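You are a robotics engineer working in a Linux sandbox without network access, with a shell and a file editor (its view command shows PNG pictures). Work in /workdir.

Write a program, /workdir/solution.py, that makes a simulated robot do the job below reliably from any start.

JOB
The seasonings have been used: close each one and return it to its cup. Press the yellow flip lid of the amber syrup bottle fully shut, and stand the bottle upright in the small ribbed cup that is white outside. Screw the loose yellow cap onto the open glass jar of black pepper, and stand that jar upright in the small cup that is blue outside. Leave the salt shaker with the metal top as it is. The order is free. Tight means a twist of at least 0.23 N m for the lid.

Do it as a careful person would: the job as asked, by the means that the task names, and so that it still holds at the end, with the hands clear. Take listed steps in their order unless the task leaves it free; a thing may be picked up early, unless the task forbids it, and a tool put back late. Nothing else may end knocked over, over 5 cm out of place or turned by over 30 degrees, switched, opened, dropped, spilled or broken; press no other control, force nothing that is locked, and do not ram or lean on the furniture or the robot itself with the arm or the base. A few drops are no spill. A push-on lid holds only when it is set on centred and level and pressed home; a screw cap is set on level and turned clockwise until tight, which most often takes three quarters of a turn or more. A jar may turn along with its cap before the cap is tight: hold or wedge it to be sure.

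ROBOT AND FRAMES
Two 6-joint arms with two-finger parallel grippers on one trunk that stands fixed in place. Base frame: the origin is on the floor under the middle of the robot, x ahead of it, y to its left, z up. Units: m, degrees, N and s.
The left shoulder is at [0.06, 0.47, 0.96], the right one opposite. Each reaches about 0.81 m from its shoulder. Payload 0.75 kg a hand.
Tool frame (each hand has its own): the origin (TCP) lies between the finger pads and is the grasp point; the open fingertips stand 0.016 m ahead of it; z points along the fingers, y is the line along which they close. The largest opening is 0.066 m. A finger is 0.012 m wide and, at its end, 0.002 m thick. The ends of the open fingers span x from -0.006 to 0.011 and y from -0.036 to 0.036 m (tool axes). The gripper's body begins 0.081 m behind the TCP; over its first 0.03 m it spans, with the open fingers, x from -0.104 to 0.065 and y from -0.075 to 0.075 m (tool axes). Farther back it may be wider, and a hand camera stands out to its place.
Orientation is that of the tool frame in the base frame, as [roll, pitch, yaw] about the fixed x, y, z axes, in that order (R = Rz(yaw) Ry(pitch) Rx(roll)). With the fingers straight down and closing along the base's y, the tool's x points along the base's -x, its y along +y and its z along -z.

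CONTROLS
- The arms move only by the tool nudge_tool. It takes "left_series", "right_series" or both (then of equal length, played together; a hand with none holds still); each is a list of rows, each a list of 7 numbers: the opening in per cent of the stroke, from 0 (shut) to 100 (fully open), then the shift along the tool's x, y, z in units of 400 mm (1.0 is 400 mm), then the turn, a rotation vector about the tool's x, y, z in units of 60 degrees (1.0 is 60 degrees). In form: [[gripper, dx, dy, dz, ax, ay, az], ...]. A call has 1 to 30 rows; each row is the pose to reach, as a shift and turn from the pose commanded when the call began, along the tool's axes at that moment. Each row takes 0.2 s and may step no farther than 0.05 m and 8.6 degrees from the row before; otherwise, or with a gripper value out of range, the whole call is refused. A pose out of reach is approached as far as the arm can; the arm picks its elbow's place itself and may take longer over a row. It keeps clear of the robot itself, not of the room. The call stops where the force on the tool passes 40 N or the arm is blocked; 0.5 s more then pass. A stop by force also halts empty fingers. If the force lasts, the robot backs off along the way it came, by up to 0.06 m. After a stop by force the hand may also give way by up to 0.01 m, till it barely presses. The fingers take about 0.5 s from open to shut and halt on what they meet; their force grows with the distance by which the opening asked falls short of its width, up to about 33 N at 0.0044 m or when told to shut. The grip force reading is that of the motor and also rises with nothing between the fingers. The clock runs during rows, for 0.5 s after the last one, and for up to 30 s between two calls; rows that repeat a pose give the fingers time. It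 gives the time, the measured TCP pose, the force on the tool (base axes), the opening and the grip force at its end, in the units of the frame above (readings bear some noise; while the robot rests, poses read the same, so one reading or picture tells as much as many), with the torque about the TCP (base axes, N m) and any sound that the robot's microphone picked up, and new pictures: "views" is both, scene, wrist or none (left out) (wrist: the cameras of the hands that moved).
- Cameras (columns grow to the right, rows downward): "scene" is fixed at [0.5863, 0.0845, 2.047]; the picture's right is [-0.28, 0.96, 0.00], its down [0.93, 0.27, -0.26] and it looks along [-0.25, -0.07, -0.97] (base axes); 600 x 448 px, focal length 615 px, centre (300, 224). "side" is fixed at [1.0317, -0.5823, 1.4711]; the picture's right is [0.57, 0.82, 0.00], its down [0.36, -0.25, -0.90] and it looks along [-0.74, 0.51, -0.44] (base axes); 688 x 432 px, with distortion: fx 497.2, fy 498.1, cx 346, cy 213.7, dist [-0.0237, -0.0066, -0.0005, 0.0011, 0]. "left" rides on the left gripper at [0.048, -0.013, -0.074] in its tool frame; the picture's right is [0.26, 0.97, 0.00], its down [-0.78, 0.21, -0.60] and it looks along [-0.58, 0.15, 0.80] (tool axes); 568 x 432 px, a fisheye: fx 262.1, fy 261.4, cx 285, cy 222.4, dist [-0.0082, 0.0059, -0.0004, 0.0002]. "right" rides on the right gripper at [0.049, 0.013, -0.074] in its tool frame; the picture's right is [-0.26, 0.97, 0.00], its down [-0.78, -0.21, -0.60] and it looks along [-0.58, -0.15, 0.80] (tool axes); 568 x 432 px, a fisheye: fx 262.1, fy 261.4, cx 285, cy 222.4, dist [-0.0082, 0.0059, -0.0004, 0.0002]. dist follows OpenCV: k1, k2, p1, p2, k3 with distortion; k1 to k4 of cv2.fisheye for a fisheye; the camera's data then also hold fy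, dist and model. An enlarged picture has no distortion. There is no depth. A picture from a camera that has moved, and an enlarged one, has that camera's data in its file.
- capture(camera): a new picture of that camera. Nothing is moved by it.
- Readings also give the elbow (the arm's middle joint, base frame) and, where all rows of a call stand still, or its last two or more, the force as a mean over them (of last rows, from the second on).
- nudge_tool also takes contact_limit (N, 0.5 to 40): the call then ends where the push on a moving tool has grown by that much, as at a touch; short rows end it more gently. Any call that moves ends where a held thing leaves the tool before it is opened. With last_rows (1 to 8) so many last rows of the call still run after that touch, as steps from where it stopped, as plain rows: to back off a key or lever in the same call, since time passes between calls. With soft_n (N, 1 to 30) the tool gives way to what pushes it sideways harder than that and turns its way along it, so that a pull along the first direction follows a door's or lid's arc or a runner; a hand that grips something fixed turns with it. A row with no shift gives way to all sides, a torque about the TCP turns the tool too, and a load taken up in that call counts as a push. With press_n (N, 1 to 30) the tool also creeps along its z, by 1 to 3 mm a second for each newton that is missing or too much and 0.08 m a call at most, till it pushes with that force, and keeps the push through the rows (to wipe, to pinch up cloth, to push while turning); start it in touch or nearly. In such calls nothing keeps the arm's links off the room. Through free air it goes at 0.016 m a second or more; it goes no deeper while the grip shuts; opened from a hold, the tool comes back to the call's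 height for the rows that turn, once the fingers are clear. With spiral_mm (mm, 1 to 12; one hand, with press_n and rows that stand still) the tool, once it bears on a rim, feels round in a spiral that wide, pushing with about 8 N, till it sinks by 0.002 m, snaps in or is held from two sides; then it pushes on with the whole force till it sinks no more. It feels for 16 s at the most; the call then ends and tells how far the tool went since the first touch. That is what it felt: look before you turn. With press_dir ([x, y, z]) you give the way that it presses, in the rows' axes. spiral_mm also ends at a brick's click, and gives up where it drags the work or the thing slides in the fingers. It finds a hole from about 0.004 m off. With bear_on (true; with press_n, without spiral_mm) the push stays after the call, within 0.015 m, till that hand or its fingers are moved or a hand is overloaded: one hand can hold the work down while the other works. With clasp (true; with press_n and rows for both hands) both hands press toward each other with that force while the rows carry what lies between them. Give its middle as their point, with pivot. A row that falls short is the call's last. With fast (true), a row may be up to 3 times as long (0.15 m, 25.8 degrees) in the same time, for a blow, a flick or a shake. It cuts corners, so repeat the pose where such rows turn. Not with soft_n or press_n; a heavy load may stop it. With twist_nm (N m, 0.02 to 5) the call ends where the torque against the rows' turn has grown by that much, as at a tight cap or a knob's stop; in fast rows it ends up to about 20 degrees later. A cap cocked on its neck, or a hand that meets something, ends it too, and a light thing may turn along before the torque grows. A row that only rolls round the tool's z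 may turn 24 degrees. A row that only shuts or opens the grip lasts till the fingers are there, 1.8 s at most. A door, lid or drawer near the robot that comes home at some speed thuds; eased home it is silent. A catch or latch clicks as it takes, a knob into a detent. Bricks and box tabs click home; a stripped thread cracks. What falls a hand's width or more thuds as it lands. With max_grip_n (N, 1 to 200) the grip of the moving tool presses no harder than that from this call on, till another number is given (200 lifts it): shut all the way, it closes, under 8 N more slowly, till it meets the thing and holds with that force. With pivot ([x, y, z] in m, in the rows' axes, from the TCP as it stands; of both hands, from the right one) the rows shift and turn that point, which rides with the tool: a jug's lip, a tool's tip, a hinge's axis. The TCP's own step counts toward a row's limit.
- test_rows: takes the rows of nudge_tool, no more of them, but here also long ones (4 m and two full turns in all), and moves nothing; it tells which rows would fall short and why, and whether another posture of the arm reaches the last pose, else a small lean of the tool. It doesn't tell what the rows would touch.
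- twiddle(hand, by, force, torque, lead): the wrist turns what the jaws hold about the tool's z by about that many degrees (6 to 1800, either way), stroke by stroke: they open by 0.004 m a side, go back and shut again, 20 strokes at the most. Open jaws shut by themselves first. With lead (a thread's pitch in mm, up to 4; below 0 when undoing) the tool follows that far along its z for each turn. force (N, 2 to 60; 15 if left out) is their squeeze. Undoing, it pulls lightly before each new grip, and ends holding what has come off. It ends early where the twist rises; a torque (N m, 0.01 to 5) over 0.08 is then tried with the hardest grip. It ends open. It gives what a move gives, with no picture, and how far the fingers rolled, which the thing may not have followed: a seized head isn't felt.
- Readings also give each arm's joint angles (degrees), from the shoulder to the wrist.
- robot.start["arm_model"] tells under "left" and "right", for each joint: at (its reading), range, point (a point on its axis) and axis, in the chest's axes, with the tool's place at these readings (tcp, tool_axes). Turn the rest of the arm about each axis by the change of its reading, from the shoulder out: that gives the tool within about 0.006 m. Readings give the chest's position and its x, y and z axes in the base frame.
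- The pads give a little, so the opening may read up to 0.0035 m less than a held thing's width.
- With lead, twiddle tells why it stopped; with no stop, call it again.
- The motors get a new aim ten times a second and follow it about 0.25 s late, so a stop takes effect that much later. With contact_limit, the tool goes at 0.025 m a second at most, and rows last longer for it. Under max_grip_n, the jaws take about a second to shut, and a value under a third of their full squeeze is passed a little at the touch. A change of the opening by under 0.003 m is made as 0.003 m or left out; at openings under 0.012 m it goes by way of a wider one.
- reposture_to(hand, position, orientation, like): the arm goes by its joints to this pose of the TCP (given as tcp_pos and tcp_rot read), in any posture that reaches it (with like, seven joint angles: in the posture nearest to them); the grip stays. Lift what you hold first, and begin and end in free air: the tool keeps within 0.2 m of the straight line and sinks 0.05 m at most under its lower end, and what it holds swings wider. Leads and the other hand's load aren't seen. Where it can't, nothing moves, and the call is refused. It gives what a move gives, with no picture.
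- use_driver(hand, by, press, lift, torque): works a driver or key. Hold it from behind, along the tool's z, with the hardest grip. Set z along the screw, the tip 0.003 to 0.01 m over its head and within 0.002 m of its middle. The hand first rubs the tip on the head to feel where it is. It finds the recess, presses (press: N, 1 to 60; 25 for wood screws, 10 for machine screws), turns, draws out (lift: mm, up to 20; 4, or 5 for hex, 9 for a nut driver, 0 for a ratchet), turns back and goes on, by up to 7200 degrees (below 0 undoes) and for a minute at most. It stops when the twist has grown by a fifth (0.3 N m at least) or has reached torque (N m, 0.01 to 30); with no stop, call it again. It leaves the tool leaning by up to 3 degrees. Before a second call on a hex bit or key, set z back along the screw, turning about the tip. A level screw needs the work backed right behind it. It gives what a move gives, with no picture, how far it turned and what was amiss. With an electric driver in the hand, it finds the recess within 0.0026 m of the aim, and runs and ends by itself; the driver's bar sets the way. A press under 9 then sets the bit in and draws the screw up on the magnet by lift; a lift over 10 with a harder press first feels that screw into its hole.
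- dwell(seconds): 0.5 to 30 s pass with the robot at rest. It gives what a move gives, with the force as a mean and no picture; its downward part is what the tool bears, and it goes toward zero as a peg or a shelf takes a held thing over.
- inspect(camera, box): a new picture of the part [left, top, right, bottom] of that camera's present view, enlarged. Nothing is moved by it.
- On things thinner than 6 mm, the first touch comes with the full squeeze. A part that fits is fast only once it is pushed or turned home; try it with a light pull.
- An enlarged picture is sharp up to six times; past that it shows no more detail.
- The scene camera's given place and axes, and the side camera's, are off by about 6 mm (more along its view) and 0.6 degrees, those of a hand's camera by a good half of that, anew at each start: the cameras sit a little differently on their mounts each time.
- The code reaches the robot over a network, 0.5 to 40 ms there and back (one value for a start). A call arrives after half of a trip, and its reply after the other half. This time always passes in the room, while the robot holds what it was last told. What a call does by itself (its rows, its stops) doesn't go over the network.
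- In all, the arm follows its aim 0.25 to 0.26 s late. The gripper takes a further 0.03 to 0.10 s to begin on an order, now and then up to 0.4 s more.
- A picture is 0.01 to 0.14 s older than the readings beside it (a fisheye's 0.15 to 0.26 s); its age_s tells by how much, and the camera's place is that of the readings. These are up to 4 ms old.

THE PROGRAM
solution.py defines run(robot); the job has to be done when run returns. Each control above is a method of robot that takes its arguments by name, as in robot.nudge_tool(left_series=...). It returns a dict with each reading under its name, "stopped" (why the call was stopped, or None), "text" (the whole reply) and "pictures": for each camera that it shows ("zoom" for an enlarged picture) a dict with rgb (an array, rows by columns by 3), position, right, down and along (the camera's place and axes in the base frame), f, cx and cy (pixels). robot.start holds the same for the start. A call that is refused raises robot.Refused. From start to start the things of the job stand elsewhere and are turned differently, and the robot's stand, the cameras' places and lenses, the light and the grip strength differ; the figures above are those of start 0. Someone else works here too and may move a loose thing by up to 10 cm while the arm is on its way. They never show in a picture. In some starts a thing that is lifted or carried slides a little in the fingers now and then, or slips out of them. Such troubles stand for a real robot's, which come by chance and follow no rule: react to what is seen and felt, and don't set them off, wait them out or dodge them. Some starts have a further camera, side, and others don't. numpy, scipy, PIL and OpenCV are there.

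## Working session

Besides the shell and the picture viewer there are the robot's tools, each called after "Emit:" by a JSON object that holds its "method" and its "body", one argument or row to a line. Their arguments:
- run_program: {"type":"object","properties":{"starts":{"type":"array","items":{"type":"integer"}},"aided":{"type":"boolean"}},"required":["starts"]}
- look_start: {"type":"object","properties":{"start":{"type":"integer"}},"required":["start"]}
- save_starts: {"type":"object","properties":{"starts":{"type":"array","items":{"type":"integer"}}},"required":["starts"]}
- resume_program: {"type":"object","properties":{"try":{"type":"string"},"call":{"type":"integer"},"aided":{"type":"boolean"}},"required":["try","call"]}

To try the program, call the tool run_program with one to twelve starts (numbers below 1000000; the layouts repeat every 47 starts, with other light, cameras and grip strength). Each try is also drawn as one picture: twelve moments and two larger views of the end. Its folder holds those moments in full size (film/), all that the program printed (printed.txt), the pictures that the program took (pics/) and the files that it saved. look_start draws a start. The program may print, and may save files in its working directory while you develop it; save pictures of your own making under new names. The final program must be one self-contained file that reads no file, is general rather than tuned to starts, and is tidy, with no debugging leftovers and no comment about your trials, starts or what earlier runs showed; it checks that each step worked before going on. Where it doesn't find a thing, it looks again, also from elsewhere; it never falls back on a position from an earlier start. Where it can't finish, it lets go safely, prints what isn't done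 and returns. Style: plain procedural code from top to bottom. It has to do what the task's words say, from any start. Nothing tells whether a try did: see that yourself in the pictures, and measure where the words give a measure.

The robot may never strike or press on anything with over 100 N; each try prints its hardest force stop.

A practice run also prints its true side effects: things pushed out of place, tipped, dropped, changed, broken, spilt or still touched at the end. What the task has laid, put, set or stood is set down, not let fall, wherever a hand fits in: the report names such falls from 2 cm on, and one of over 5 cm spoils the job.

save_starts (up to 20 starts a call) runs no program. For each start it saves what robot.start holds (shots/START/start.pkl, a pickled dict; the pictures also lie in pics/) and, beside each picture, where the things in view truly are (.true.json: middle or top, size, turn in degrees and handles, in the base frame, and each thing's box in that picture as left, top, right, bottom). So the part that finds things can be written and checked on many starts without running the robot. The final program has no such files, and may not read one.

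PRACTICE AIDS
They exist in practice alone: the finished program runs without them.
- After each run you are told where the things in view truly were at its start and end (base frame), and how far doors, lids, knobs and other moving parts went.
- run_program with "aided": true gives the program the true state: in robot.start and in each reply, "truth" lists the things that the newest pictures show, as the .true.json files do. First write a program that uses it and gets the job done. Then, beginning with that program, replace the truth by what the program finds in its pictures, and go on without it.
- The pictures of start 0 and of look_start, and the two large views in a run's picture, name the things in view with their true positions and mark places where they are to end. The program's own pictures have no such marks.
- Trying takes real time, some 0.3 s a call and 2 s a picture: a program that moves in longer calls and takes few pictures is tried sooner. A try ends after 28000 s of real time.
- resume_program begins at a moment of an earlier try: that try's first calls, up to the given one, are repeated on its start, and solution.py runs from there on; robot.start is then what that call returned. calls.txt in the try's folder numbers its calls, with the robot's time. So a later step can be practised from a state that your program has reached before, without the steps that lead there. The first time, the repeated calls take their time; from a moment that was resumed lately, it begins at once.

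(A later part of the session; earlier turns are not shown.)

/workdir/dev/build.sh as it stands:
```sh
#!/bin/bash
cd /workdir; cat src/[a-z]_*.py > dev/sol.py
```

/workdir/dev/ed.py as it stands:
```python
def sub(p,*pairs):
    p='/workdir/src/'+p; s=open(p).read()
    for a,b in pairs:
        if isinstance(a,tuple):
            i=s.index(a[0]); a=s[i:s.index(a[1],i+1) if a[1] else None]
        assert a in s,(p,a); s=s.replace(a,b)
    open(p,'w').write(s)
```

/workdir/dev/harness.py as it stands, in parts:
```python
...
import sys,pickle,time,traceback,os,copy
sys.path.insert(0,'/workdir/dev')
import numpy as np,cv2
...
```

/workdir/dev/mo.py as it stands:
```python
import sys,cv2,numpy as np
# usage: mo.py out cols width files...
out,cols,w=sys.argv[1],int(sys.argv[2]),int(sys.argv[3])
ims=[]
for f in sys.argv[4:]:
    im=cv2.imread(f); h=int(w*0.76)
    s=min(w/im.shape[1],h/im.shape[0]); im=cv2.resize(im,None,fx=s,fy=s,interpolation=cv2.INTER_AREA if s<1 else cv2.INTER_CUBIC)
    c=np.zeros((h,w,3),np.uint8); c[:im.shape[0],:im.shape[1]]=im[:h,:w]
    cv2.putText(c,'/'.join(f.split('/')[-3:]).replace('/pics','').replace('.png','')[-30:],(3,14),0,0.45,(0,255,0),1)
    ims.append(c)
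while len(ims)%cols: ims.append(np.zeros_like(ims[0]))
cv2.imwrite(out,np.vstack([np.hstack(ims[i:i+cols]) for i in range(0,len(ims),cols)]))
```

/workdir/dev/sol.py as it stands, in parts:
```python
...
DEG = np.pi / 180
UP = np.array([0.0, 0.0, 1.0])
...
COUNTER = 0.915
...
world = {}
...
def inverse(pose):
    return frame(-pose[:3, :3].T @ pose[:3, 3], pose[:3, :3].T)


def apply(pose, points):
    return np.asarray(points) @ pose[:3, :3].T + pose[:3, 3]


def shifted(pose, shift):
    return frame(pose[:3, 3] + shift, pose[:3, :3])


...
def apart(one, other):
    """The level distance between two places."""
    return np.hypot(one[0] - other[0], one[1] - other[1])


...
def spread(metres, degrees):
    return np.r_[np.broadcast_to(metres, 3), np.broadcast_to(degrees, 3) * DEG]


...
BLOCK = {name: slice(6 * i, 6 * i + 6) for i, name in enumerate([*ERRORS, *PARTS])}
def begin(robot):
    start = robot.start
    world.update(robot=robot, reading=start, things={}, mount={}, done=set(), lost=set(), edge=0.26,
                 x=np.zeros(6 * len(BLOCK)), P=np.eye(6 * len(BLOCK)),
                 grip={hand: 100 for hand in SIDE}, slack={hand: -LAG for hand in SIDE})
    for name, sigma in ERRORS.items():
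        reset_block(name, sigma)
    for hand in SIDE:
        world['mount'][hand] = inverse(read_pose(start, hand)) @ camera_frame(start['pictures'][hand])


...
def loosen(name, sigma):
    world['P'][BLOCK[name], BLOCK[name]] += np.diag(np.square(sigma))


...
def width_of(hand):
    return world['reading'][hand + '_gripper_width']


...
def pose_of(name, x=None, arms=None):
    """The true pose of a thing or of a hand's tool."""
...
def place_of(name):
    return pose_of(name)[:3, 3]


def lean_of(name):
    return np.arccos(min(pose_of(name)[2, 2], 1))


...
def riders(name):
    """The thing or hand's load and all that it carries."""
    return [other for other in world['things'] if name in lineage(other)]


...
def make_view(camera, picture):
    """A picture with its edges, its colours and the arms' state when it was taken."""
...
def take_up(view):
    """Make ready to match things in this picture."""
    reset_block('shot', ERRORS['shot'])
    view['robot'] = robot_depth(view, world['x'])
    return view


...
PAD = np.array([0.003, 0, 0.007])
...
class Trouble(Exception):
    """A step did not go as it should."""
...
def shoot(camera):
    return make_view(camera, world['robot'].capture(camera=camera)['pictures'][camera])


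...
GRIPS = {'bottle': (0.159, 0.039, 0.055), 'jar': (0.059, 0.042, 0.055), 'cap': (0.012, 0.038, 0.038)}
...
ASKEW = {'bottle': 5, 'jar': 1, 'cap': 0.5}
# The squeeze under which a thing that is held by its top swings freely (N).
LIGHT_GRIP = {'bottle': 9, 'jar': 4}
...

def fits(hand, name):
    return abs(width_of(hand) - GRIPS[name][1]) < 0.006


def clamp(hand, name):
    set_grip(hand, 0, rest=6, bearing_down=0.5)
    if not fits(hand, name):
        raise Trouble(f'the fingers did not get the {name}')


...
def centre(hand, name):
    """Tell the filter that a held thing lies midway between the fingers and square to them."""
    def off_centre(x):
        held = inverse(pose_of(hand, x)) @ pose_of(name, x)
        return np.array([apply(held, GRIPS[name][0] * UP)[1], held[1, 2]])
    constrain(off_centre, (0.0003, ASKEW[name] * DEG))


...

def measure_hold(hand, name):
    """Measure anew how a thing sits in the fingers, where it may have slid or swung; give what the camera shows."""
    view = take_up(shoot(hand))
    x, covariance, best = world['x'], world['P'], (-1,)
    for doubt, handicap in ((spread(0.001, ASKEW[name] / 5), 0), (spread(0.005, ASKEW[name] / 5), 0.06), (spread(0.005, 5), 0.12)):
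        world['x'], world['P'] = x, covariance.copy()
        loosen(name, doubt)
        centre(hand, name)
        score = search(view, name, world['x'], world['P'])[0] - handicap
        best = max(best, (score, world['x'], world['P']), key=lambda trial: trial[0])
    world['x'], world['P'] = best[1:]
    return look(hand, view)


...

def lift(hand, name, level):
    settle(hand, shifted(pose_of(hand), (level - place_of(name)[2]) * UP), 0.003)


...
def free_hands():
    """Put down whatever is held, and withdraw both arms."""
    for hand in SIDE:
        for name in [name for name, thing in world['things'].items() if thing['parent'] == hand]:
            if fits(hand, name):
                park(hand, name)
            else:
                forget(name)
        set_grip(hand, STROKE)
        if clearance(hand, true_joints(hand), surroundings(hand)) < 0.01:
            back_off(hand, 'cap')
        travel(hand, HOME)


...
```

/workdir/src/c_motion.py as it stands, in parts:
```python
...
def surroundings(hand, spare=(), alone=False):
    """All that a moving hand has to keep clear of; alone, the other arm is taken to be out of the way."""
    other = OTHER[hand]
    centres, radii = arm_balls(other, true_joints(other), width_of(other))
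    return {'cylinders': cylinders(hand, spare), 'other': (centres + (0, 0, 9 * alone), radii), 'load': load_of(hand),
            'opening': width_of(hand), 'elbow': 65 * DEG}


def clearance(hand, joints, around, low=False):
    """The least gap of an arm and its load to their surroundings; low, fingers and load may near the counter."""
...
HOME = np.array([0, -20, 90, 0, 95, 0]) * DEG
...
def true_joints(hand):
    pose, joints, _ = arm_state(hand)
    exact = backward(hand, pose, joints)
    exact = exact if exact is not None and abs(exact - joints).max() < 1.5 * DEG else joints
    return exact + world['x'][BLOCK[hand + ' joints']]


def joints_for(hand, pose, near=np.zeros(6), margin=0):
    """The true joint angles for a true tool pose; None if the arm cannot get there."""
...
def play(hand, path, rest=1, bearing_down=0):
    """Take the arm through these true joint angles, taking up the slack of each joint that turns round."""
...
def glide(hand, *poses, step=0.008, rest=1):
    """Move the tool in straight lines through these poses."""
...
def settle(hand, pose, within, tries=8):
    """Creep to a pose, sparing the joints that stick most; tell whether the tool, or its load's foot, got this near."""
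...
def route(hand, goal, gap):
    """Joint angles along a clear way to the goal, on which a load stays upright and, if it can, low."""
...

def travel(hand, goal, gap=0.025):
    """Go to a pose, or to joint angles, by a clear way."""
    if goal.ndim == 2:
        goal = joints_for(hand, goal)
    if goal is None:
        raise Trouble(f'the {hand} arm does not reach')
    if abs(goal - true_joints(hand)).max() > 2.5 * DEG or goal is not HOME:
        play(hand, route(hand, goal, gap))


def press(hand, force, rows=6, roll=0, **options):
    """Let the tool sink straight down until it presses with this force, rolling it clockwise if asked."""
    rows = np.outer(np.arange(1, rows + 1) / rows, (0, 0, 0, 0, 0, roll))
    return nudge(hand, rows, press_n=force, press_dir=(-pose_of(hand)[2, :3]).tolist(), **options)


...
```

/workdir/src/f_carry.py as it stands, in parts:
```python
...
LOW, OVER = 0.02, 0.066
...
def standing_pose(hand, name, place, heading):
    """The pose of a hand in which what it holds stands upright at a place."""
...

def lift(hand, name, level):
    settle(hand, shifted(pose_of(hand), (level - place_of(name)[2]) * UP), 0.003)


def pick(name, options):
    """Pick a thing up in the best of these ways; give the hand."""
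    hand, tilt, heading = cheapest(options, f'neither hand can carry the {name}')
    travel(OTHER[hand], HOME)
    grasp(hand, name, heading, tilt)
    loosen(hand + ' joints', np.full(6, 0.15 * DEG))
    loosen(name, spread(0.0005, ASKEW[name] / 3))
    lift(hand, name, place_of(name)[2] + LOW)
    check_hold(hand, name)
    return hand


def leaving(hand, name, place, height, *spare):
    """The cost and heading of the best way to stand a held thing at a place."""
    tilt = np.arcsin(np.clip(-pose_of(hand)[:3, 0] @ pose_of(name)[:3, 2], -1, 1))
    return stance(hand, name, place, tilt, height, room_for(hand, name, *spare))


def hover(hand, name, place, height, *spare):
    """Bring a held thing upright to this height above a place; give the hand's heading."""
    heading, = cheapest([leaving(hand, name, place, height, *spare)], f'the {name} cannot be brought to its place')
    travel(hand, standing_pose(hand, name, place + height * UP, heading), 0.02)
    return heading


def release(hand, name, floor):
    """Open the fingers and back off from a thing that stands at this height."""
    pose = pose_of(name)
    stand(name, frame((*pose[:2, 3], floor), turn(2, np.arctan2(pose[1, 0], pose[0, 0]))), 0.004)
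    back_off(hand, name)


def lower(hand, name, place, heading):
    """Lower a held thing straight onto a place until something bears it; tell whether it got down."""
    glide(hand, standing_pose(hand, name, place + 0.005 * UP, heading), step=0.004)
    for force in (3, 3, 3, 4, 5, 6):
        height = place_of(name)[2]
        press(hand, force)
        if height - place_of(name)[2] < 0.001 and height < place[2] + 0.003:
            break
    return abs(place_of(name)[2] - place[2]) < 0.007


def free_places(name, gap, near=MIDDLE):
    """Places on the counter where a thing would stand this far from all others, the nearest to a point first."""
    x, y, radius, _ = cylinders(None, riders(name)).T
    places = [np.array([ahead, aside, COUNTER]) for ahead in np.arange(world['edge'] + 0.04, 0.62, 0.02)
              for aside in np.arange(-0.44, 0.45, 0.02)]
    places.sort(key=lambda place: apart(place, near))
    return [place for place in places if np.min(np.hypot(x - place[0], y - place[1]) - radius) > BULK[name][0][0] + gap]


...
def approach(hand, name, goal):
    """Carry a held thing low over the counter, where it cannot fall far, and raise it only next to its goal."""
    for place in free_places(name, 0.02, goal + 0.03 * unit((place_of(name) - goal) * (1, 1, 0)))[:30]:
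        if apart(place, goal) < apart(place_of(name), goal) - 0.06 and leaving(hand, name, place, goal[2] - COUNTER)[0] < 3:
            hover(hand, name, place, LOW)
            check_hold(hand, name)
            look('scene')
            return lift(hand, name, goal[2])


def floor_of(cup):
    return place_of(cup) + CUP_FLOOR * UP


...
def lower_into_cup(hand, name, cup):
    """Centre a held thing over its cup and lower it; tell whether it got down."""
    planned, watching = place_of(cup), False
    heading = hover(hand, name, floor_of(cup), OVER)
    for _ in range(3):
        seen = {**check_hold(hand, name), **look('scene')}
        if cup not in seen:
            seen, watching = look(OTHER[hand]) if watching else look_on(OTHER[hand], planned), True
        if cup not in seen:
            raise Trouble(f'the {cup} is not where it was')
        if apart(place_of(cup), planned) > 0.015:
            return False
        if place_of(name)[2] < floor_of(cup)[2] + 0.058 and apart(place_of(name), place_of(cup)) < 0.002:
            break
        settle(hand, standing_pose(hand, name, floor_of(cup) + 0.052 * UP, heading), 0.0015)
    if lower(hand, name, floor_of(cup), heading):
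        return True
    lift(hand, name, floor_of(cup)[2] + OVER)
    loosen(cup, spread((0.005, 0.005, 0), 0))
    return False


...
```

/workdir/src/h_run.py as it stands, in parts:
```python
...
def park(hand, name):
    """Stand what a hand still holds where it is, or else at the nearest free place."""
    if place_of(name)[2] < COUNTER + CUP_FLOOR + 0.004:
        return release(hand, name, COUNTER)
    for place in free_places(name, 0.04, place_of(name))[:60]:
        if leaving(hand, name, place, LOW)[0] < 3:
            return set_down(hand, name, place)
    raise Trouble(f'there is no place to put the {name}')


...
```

View /tmp/a.png

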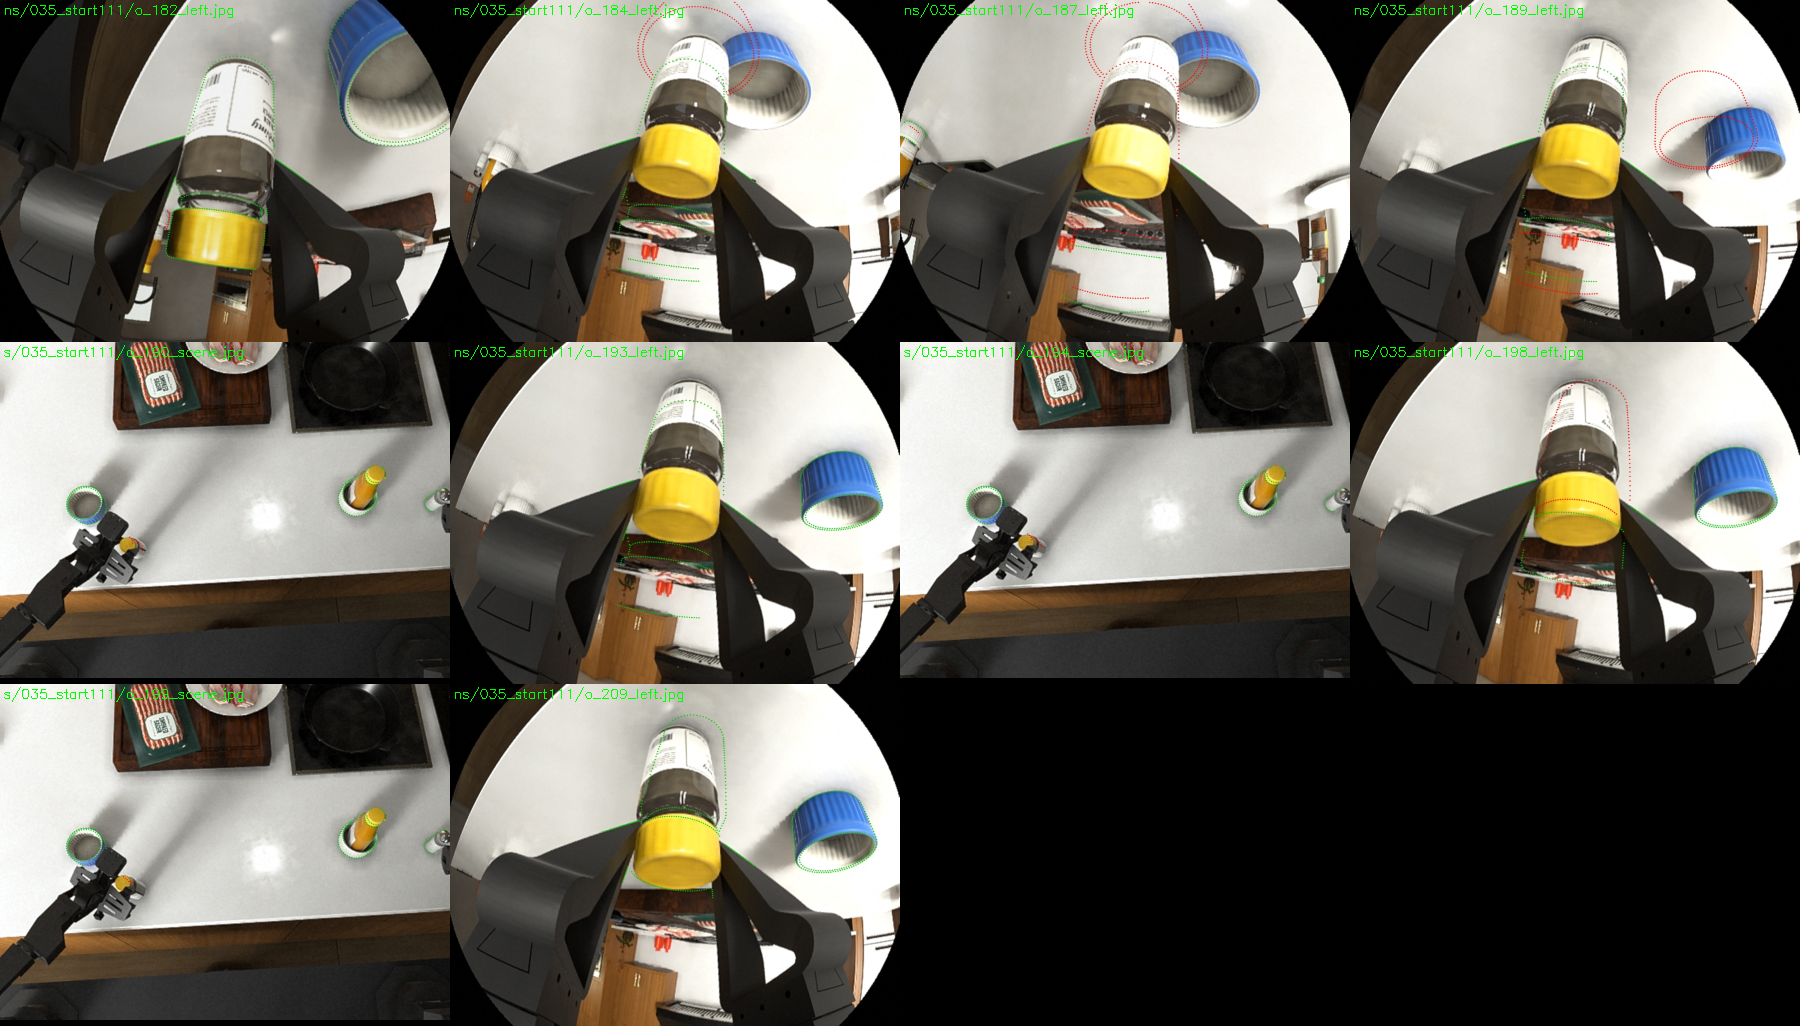

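```bash
cd /workdir/dev; cat > /tmp/e.py <<'EOF'
from ed import sub
sub('f_carry.py',
("""# The squeeze under""", """# The heights at which the pads may come to hold a thing that slides in them.
HOLDS = {'bottle': (0.159, 0.168), 'jar': (0.059, 0.069, 0.079, 0.089, 0.099), 'cap': (0.012,)}
# The squeeze under"""),
(("def measure_hold(", "def lift("), '''def holds(hand):
    return 0.025 < width_of(hand) < 0.05


def slide_to(hand, name, height):
    """Take a held thing to have slid until the pads are at this height on it."""
    world['x'][BLOCK[name].start + 2] += apply(inverse(pose_of(name)) @ pose_of(hand), PAD)[2] - height


def measure_hold(hand, name):
    """Measure anew how a thing sits in the fingers, where it may have slid or swung; give what the camera shows."""
    view = take_up(shoot(hand))
    x, covariance, trials = world['x'], world['P'], []
    guesses = [(None, spread(0.001, ASKEW[name] / 5), 0), (None, spread(0.005, ASKEW[name] / 5), 0.06), (None, spread(0.005, 5), 0.12)]
    for height, doubt, handicap in guesses + [(height, spread(0.003, 3), 0.12) for height in HOLDS[name]]:
        world['x'], world['P'] = x.copy(), covariance.copy()
        if height:
            slide_to(hand, name, height)
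        loosen(name, doubt)
        centre(hand, name)
        filtered, total = (world['x'], world['P']), 0
        for part in sorted(set(riders(name)) - {'lid'}):
            score, _, *filtered = search(view, part, *filtered)
            total += score - handicap
        trials.append((total, world['x'], world['P']))
    world['x'], world['P'] = max(trials, key=lambda trial: trial[0])[1:]
    return look(hand, view)


def check_hold(hand, name):
    """Make sure that a thing is still seen in the fingers; if it is not, reckon with its having slid all the way."""
    found = measure_hold(hand, name) if holds(hand) else {}
    if name not in found:
        slide_to(hand, name, HOLDS[name][-1])
        raise Trouble(f'the {name} has slipped')
    return found


'''),
("""def fits(hand, name):
    return abs(width_of(hand) - GRIPS[name][1]) < 0.006


""", ""),
("    if not fits(hand, name):\n        raise Trouble(f'the fingers", "    if abs(width_of(hand) - GRIPS[name][1]) > 0.006:\n        raise Trouble(f'the fingers"),
)
sub('h_run.py', ("if fits(hand, name):", "if holds(hand):"))
EOF
PYTHONPATH=. python /tmp/e.py; cd ..; bash dev/build.sh
cat > dev/t18.py <<'EOF'
import sys,glob,pickle; sys.path.insert(0,'/workdir/dev')
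import sol
from sol import *
import builtins
def pad(hand,name): return 1000*apply(inverse(pose_of(name)) @ pose_of(hand), PAD)[2]
_s=sol.search; N=[]
def search(*a,**k):
    r=_s(*a,**k); N.append((a[1],r[0])); return r
sol.search=search
_l=sol.look
def look(h,v):
    M[:]=N; return _l(h,v)
sol.look=look; M=[]
for f in sorted(glob.glob('/tmp/holds/measure_hold*')):
    if not any(k in f for k in sys.argv[2:]): continue
    (hand,name),w,r=pickle.load(open(f,'rb'))
    if name not in sys.argv[1]: continue
    world.update(w)
    sol.shoot=lambda h: make_view(hand,r['pictures'][hand])
    N.clear(); before=pad(hand,name); found=sol.measure_hold(hand,name)
    k=len(set(riders(name))-{'lid'})
    print(f[-11:-4],name[:3],'w%.0f'%(1000*width_of(hand)),'pad %.0f->%.0f'%(before,pad(hand,name)),'lean %.0f'%(lean_of(name)/DEG),name in found,' '.join('+'.join('%.2f'%s for _,s in M[i:i+k]) for i in range(0,len(M),k)).replace('0.','.'))
EOF
time python dev/t18.py jar 035
```

```text
111_081 jar w41 pad 58->58 lean 0 True .60 .60 .61 .63 .60 .44 .32 .34
111_083 jar w41 pad 58->58 lean 0 True .60 .60 .61 .58 .57 .40 .40 .32
111_182 jar w42 pad 60->60 lean 1 True .91+.51 .90+.54 .89+.56 .90+.51 .90+.55 .39+.31 .11+.26 .00+.09
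111_184 jar w38 pad 60->94 lean 1 True .00+.08 .00+.24 .47+.00 .00+.50 .33+.21 .93+.65 .96+.65 .98+.49
111_187 jar w38 pad 56->94 lean 1 True .00+.08 .00+.11 .00+.13 .00+.15 .34+.11 .83+.61 .91+.54 .92+.52
111_189 jar w38 pad 46->92 lean 2 True .00+.17 .00+.06 .00+.23 .00+.36 .49+.47 .92+.76 .97+.54 .97+.60
111_193 jar w37 pad 51->92 lean 5 True .00+.17 .00+.15 .00+.33 .00+.43 .34+.26 .93+.67 .97+.57 .98+.55
111_198 jar w38 pad 57->91 lean 4 True .00+.00 .30+.26 .50+.06 .00+.37 .41+.31 .83+.58 .86+.50 .91+.48
111_209 jar w38 pad 71->88 lean 1 True .15+.02 .85+.35 .84+.55 .00+.32 .52+.33 .86+.56 .92+.39 .88+.43
112_076 jar w41 pad 60->60 lean 1 True .62 .64 .62 .62 .62 .45 .38 .37
112_078 jar w41 pad 60->60 lean 0 True .62 .63 .62 .63 .60 .43 .36 .34
112_183 jar w41 pad 57->57 lean 1 True .96+.64 .95+.62 .95+.64 .95+.59 .92+.63 .35+.41 .04+.38 .00+.00
112_185 jar w41 pad 57->57 lean 1 True .84+.60 .85+.63 .86+.69 .84+.69 .80+.66 .29+.44 .04+.49 .00+.00
112_189 jar w41 pad 57->57 lean 0 True .96+.60 .96+.62 .96+.61 .96+.59 .91+.60 .31+.43 .00+.14 .00+.00
112_194 jar w41 pad 57->57 lean 1 True .97+.63 .97+.61 .96+.60 .97+.62 .93+.61 .33+.44 .03+.43 .00+.26
112_196 jar w41 pad 57->57 lean 1 True .98+.61 .97+.60 .97+.62 .97+.60 .93+.61 .32+.43 .03+.41 .00+.27
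115_082 jar w42 pad 59->58 lean 1 True .67 .68 .70 .69 .68 .42 .45 .38
115_084 jar w42 pad 58->58 lean 0 True .65 .65 .67 .67 .65 .45 .44 .28
115_183 jar w42 pad 58->58 lean 1 True .94+.67 .93+.64 .94+.65 .94+.66 .90+.66 .46+.49 .15+.41 .00+.32
115_185 jar w42 pad 58->58 lean 1 True .83+.62 .82+.65 .82+.66 .82+.62 .80+.63 .32+.43 .05+.33 .00+.37
115_189 jar w42 pad 58->58 lean 0 True .94+.57 .95+.62 .95+.59 .95+.57 .91+.61 .44+.34 .16+.27 .00+.00
115_192 jar w42 pad 58->58 lean 0 True .95+.60 .96+.61 .95+.62 .96+.59 .93+.64 .45+.35 .17+.32 .00+.02
116_084 jar w42 pad 59->59 lean 1 True .64 .63 .62 .63 .57 .41 .37 .19
116_086 jar w42 pad 59->59 lean 0 True .60 .59 .59 .60 .54 .35 .35 .27
116_192 jar w42 pad 57->57 lean 0 True .90+.64 .92+.61 .91+.61 .91+.59 .83+.61 .39+.39 .08+.35 .00+.25
116_194 jar w42 pad 57->57 lean 0 True .95+.63 .95+.62 .95+.61 .95+.61 .92+.57 .36+.36 .06+.32 .00+.19
116_198 jar w42 pad 57->57 lean 0 True .94+.58 .95+.59 .94+.60 .94+.60 .88+.58 .36+.48 .07+.48 .00+.24
116_202 jar w42 pad 57->57 lean 0 True .95+.61 .95+.59 .95+.60 .95+.58 .88+.59 .37+.46 .06+.37 .00+.26
119_080 jar w42 pad 59->58 lean 1 True .58 .58 .54 .55 .48 .35 .31 .23
119_082 jar w41 pad 58->59 lean 1 True .61 .61 .59 .59 .55 .35 .32 .29
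119_194 jar w41 pad 58->58 lean 2 True .95+.56 .94+.59 .94+.54 .95+.60 .92+.56 .36+.39 .03+.30 .00+.14
119_196 jar w41 pad 58->57 lean 1 True .91+.65 .89+.62 .92+.64 .90+.63 .89+.64 .33+.46 .00+.20 .00+.15
119_200 jar w41 pad 57->57 lean 1 True .96+.58 .96+.61 .95+.59 .94+.61 .90+.60 .25+.36 .00+.19 .00+.22
119_206 jar w41 pad 58->58 lean 0 True .96+.58 .96+.58 .96+.62 .96+.59 .93+.60 .32+.45 .00+.32 .00+.27
120_081 jar w41 pad 56->55 lean 0 True .59 .60 .63 .59 .52 .41 .30 .20
120_083 jar w41 pad 55->55 lean 0 True .61 .63 .60 .62 .53 .39 .30 .18
120_225 jar w41 pad 56->56 lean 2 True .97+.47 .96+.48 .97+.46 .97+.47 .87+.68 .33+.32 .00+.00 .00+.00
120_227 jar w41 pad 56->56 lean 1 True .86+.46 .87+.46 .84+.51 .86+.51 .68+.60 .31+.33 .00+.00 .00+.00
120_231 jar w41 pad 56->56 lean 0 True .97+.48 .96+.47 .96+.45 .97+.47 .83+.55 .28+.35 .00+.00 .00+.00
120_235 jar w41 pad 56->56 lean 0 True .95+.53 .95+.53 .95+.49 .95+.51 .85+.55 .26+.35 .00+.00 .00+.00
121_080 jar w41 pad 57->56 lean 0 True .58 .57 .58 .61 .48 .33 .27 .26
121_082 jar w41 pad 56->56 lean 1 True .51 .53 .53 .58 .49 .33 .35 .25
121_184 jar w41 pad 58->58 lean 1 True .95+.49 .95+.48 .95+.50 .95+.48 .90+.57 .41+.28 .19+.27 .00+.11
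121_186 jar w41 pad 58->58 lean 0 True .94+.51 .93+.53 .93+.50 .93+.49 .88+.54 .41+.30 .13+.20 .00+.20
121_190 jar w41 pad 58->58 lean 0 True .96+.54 .95+.53 .95+.52 .95+.53 .91+.48 .38+.31 .11+.28 .00+.21
121_194 jar w41 pad 58->58 lean 1 True .96+.56 .95+.57 .94+.55 .95+.55 .91+.52 .37+.30 .11+.29 .00+.22
122_157 jar w42 pad 57->57 lean 0 True .95+.62 .95+.70 .95+.69 .95+.65 .92+.68 .36+.51 .03+.55 .00+.32
122_160 jar w42 pad 57->57 lean 0 True .92+.56 .92+.56 .92+.59 .91+.55 .87+.57 .37+.45 .05+.60 .00+.21
122_168 jar w42 pad 57->57 lean 1 True .90+.62 .90+.59 .90+.56 .89+.61 .85+.59 .40+.55 .04+.59 .00+.16
123_071 jar w42 pad 56->55 lean 1 True .65 .67 .66 .66 .54 .48 .36 .43
123_073 jar w42 pad 55->55 lean 0 True .66 .68 .64 .66 .64 .45 .36 .24
123_177 jar w42 pad 57->57 lean 2 True .94+.74 .94+.69 .95+.70 .94+.70 .89+.68 .35+.54 .07+.44 .00+.03
123_179 jar w42 pad 57->57 lean 1 True .88+.68 .90+.69 .89+.69 .89+.67 .87+.70 .38+.46 .05+.31 .00+.02
123_183 jar w42 pad 57->57 lean 1 True .96+.65 .95+.63 .97+.61 .97+.59 .92+.62 .34+.41 .05+.25 .00+.02
123_188 jar w42 pad 57->57 lean 1 True .96+.67 .95+.66 .96+.70 .96+.63 .91+.62 .41+.38 .06+.31 .00+.01
126_079 jar w42 pad 61->61 lean 1 True .66 .65 .63 .63 .64 .41 .41 .33
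126_081 jar w42 pad 61->61 lean 1 True .66 .67 .66 .67 .67 .47 .38 .34
126_183 jar w42 pad 57->57 lean 2 True .96+.66 .96+.64 .95+.65 .93+.65 .91+.59 .34+.39 .00+.23 .00+.23
126_185 jar w42 pad 57->57 lean 1 True .87+.66 .86+.66 .86+.49 .86+.53 .81+.58 .29+.43 .00+.26 .00+.23
126_189 jar w42 pad 57->57 lean 0 True .95+.64 .96+.63 .95+.51 .95+.51 .89+.60 .27+.44 .00+.24 .00+.25
126_193 jar w42 pad 57->57 lean 1 True .95+.65 .96+.64 .95+.51 .95+.53 .89+.60 .27+.40 .00+.25 .00+.27
127_079 jar w42 pad 60->60 lean 1 True .68 .66 .66 .65 .67 .41 .45 .40
127_081 jar w42 pad 60->60 lean 1 True .65 .66 .67 .68 .66 .45 .45 .43
127_181 jar w42 pad 57->73 lean 0 True .34+.06 .93+.79 .93+.82 .94+.81 .98+.78 .98+.75 .95+.79 .44+.64
127_183 jar w42 pad 73->74 lean 0 True .91+.69 .91+.64 .91+.64 .85+.83 .91+.78 .90+.79 .90+.81 .41+.51
127_187 jar w42 pad 74->74 lean 0 True .95+.59 .94+.60 .95+.67 .89+.75 .94+.69 .95+.72 .92+.74 .49+.47
127_194 jar w42 pad 74->74 lean 1 True .95+.69 .94+.71 .95+.60 .90+.78 .94+.75 .94+.71 .89+.78 .50+.44
real	1m7.934s
user	2m11.587s
sys	0m1.032s
```

```bash
cd /workdir/dev; cat > /tmp/e.py <<'EOF'
from ed import sub
sub('c_motion.py',
(("def travel(", "def press("), '''def travel(hand, goal, gap=0.025, share=1):
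    """Go to a pose, or to joint angles, by a clear way, or go a share of that way."""
    if goal.ndim == 2:
        goal = joints_for(hand, goal)
    if goal is None:
        raise Trouble(f'the {hand} arm does not reach')
    if abs(goal - true_joints(hand)).max() > 2.5 * DEG or goal is not HOME:
        path = route(hand, goal, gap)
        play(hand, path[:int(np.ceil(share * len(path)))])


'''))
sub('f_carry.py',
(("def lift(", "def pick("), '''def lift(hand, name, level):
    """Bring a held thing to this level, and do so again if it is seen to have slid."""
    for _ in range(3):
        settle(hand, shifted(pose_of(hand), (level - place_of(name)[2]) * UP), 0.003)
        check_hold(hand, name)
        if place_of(name)[2] > level - 0.008:
            break


'''),
("    lift(hand, name, place_of(name)[2] + LOW)\n    check_hold(hand, name)\n", "    lift(hand, name, place_of(name)[2] + LOW)\n"),
("def hover(hand, name, place, height, *spare):", "def hover(hand, name, place, height, *spare, share=1):"),
("heading), 0.02)\n    return heading", "heading), 0.02, share)\n    return heading"),
(("def lower(", "def free_places("), '''def sink(hand, name, level):
    """Let a held thing sink until something bears it; tell whether it got down to this level."""
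    for force in (3, 3, 3, 4, 5, 6):
        height = place_of(name)[2]
        press(hand, force)
        if height - place_of(name)[2] < 0.001 and -0.005 < height - level < 0.003:
            break
    return place_of(name)[2] < level + 0.007


def lower(hand, name, place, heading):
    glide(hand, standing_pose(hand, name, place + 0.005 * UP, heading), step=0.004)
    return sink(hand, name, place[2])


'''),
("if apart(place, goal) < apart(place_of(name), goal) - 0.06 and leaving(", "if leaving("),
('''    planned, watching = place_of(cup), False
''', '''    planned, watching = place_of(cup), False
    hover(hand, name, floor_of(cup), OVER, share=0.5)
    lift(hand, name, floor_of(cup)[2] + OVER)
'''),
)
sub('h_run.py',
('''        return release(hand, name, COUNTER)
''', '''        sink(hand, name, COUNTER)
        return release(hand, name, COUNTER)
    if clearance(hand, true_joints(hand), surroundings(hand)) < 0.01:
        settle(hand, shifted(pose_of(hand), 0.04 * UP), 0.005)
'''))
EOF
PYTHONPATH=. python /tmp/e.py; cd ..; bash dev/build.sh; sed -n '1,/STEP bottle/p' runs/035_start115/log.txt | cut -c1-200 | grep -v '^ *?' | tail -60; ls runs/035_start115/o_0[0-4]*
```

```text
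[13] nudge l 5  (346.0 469.9 1172.0) F (12 -2 8) Mz 0.04 j6 0 w65.9 
[14] nudge r 12  (367.5 -360.7 1189.3) F (-10 -6 -11) Mz 0.06 j6 11 w65.9 
[16] nudge r 9  (360.3 -210.9 1189.6) F (-9 -8 -8) Mz -0.04 j6 -11 w65.9 
[18] nudge r 11  (339.5 -128.1 1189.3) F (-8 -14 -14) Mz 0.08 j6 31 w65.9 
[20] nudge r 24  (367.9 -430.2 1177.6) F (14 4 11) Mz -0.04 j6 5 w65.9 
[21] nudge r 5  (345.8 -470.3 1172.9) F (13 1 10) Mz -0.06 j6 0 w65.9 
[21] LOOK 5 scene bottle .73/.9 lid .08/1.0 blue .89/1.0 cap .98/1.0 | err  
[21] LOOK 7 left left .92/1.0 bottle .29/.3 blue .87/1.0 cap .98/1.0 | err  
[21] LOOK 9 left left .85/1.0 bottle .23/.3 blue .90/1.0 cap .96/1.0 | err  
[21] LOOK 11 left left .90/1.0 bottle .78/.6 blue .85/1.0 cap .97/1.0 | err  
[21] LOOK 15 right right .86/1.0 bottle .94/.4 | err  
[21] LOOK 17 right right .87/1.0 bottle .94/.7 lid .50/.6 | err  
[21] LOOK 19 right right .82/1.0 bottle .85/.7 lid .64/1.0 cap .87/1.0 | err  
[21] DETECT white cup True  23.8s 
[21] LOOK 5 scene bottle .74/.9 lid .05/1.0 blue .90/1.0 cap .96/1.0 white .75/1.0 | err  
[21] LOOK 7 left left .92/1.0 blue .88/1.0 cap .98/1.0 | err  
[21] LOOK 9 left left .85/1.0 bottle .18/.4 blue .90/1.0 cap .99/1.0 | err  
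[21] LOOK 11 left left .91/1.0 bottle .79/.6 blue .84/1.0 cap .98/1.0 | err  
[21] LOOK 15 right right .87/1.0 bottle .96/.4 white .60/1.0 | err  
[21] LOOK 17 right right .88/1.0 bottle .86/.7 lid .45/.6 white .64/1.0 | err  
[21] LOOK 19 right right .84/1.0 bottle .75/.8 lid .40/1.0 cap .94/1.0 white .71/1.0 | err  
[21] DETECT jar True  12.3s 
[21] LOOK 5 scene white .76/1.0 bottle .74/.9 lid .09/.8 blue .89/1.0 cap .97/1.0 jar .47/1.0 | err  
[21] LOOK 7 left left .92/1.0 blue .87/1.0 cap .98/1.0 jar .23/.3 | err  
[21] LOOK 9 left left .85/1.0 blue .89/1.0 cap .99/1.0 jar .58/1.0 | err  
[21] LOOK 11 left left .91/1.0 bottle .88/.6 blue .85/1.0 cap .98/1.0 jar .58/.9 | err  
[21] LOOK 15 right right .87/1.0 bottle .94/.4 white .63/1.0 | err  
[21] LOOK 17 right right .88/1.0 bottle .86/.7 lid .46/.6 jar .55/.8 white .65/1.0 | err  
[21] LOOK 19 right right .84/1.0 lid .37/1.0 cap .92/1.0 jar .58/1.0 white .69/1.0 bottle .76/.8 | err  
[21] DETECT shaker True  10.0s 
[21] LOOK 5 scene lid .09/.8 blue .89/1.0 cap .97/1.0 jar .44/1.0 white .76/1.0 shaker .50/1.0 bottle .75/.9 | err  
[21] LOOK 7 left left .92/1.0 blue .88/1.0 cap .98/1.0 jar .23/.3 | err  
[21] LOOK 9 left left .85/1.0 blue .89/1.0 cap .99/1.0 jar .58/1.0 | err  
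[21] LOOK 11 left left .91/1.0 bottle .88/.5 blue .84/1.0 cap .98/1.0 jar .56/.9 | err  
[21] LOOK 15 right right .87/1.0 bottle .93/.4 white .64/1.0 shaker .57/1.0 | err  
[21] LOOK 17 right right .88/1.0 bottle .86/.7 lid .44/.6 jar .54/.8 white .69/1.0 | err  
[21] LOOK 19 right right .84/1.0 bottle .82/.8 lid .38/1.0 cap .97/1.0 jar .65/1.0 white .67/1.0 shaker .65/.7 | err  
[21] STEP lid
[21] CHECKPOINT lid_21
[22] LOOK 22 scene bottle .75/.9 lid .03/.8 blue .89/1.0 cap .97/1.0 jar .45/1.0 white .76/1.0 shaker .52/1.0 | err  
[23] nudge r 24  (385.1 -106.9 1152.0) F (-10 -11 -9) Mz 0.06 j6 3 w65.9 
[24] LOOK 24 right right .82/1.0 jar .64/.9 white .68/.4 bottle .87/.6 lid .29/1.0 cap .95/1.0 | err  
[25] nudge r 3  (385.1 -104.9 1151.4) F (-4 -1 -3) Mz -0.02 j6 3 w0.0 
[26] nudge r 3  (388.0 -102.7 1145.0) F (4 6 9) Mz -0.01 j6 3 w0.0 
[27] LOOK 27 right right .73/1.0 bottle .88/.6 lid .39/.6 cap .93/1.0 jar .58/.9 white .50/.3 | err  
[28] nudge r 6  (389.1 -103.9 1114.9) F (14 13 8) Mz 0.05 j6 3 w0.0 
[29] nudge r 3  (386.1 -103.5 1117.6) F (-7 -5 -9) Mz -0.05 j6 3 w0.0 
[30] nudge r 25  (418.2 -62.3 1113.2) F (1 0 7) Mz 0.05 j6 3 w0.0 
[31] nudge r 8 press_n=8 (419.0 -59.0 1103.0) F (12 12 18) Mz 0.05 j6 3 w0.0 
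[32] nudge r 8 press_n=14 (418.8 -58.4 1102.9) F (11 10 23) Mz -0.02 j6 3 w0.0 
[33] nudge r 8 press_n=20 (415.1 -55.8 1102.7) F (12 12 31) Mz 0.05 j6 4 w0.0 
[34] nudge r 7  (413.0 -61.1 1104.6) F (-13 -11 -4) Mz -0.05 j6 4 w0.0 
[35] nudge r 6  (420.5 -62.4 1116.6) F (-1 -0 -4) Mz 0.06 j6 4 w0.0 
[36] nudge r 5  (420.2 -61.1 1124.7) F (5 5 -3) Mz -0.02 j6 3 w0.0 
[37] nudge r 3  (419.8 -61.1 1124.7) F (4 6 1) Mz -0.04 j6 3 w65.9 
[37] >> measure_lid right
[38] LOOK 38 right right .81/1.0 bottle .90/.7 cap .96/1.0 jar .68/.6 | err  
[38] LOOK 38 right right .81/1.0 bottle .85/.5 lid .73/.8 cap .97/1.0 jar .66/.6 | err  
[38]    = -10.416298892577805
[38] STEP bottle
runs/035_start115/o_005_scene.jpg
runs/035_start115/o_007_left.jpg
runs/035_start115/o_009_left.jpg
runs/035_start115/o_011_left.jpg
runs/035_start115/o_015_right.jpg
runs/035_start115/o_017_right.jpg
runs/035_start115/o_019_right.jpg
runs/035_start115/o_022_scene.jpg
runs/035_start115/o_024_right.jpg
runs/035_start115/o_027_right.jpg
runs/035_start115/o_038_right.jpg
runs/035_start115/o_039_scene.jpg
runs/035_start115/o_042_right.jpg
runs/035_start115/o_045_right.jpg
runs/035_start115/o_047_right.jpg
```

```bash
cd /workdir; python dev/mo.py /tmp/a.png 3 600 runs/035_start115/o_0{05,11,17,19,24,27,38,42,45}_*.jpg
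```

```text
(no output)
```

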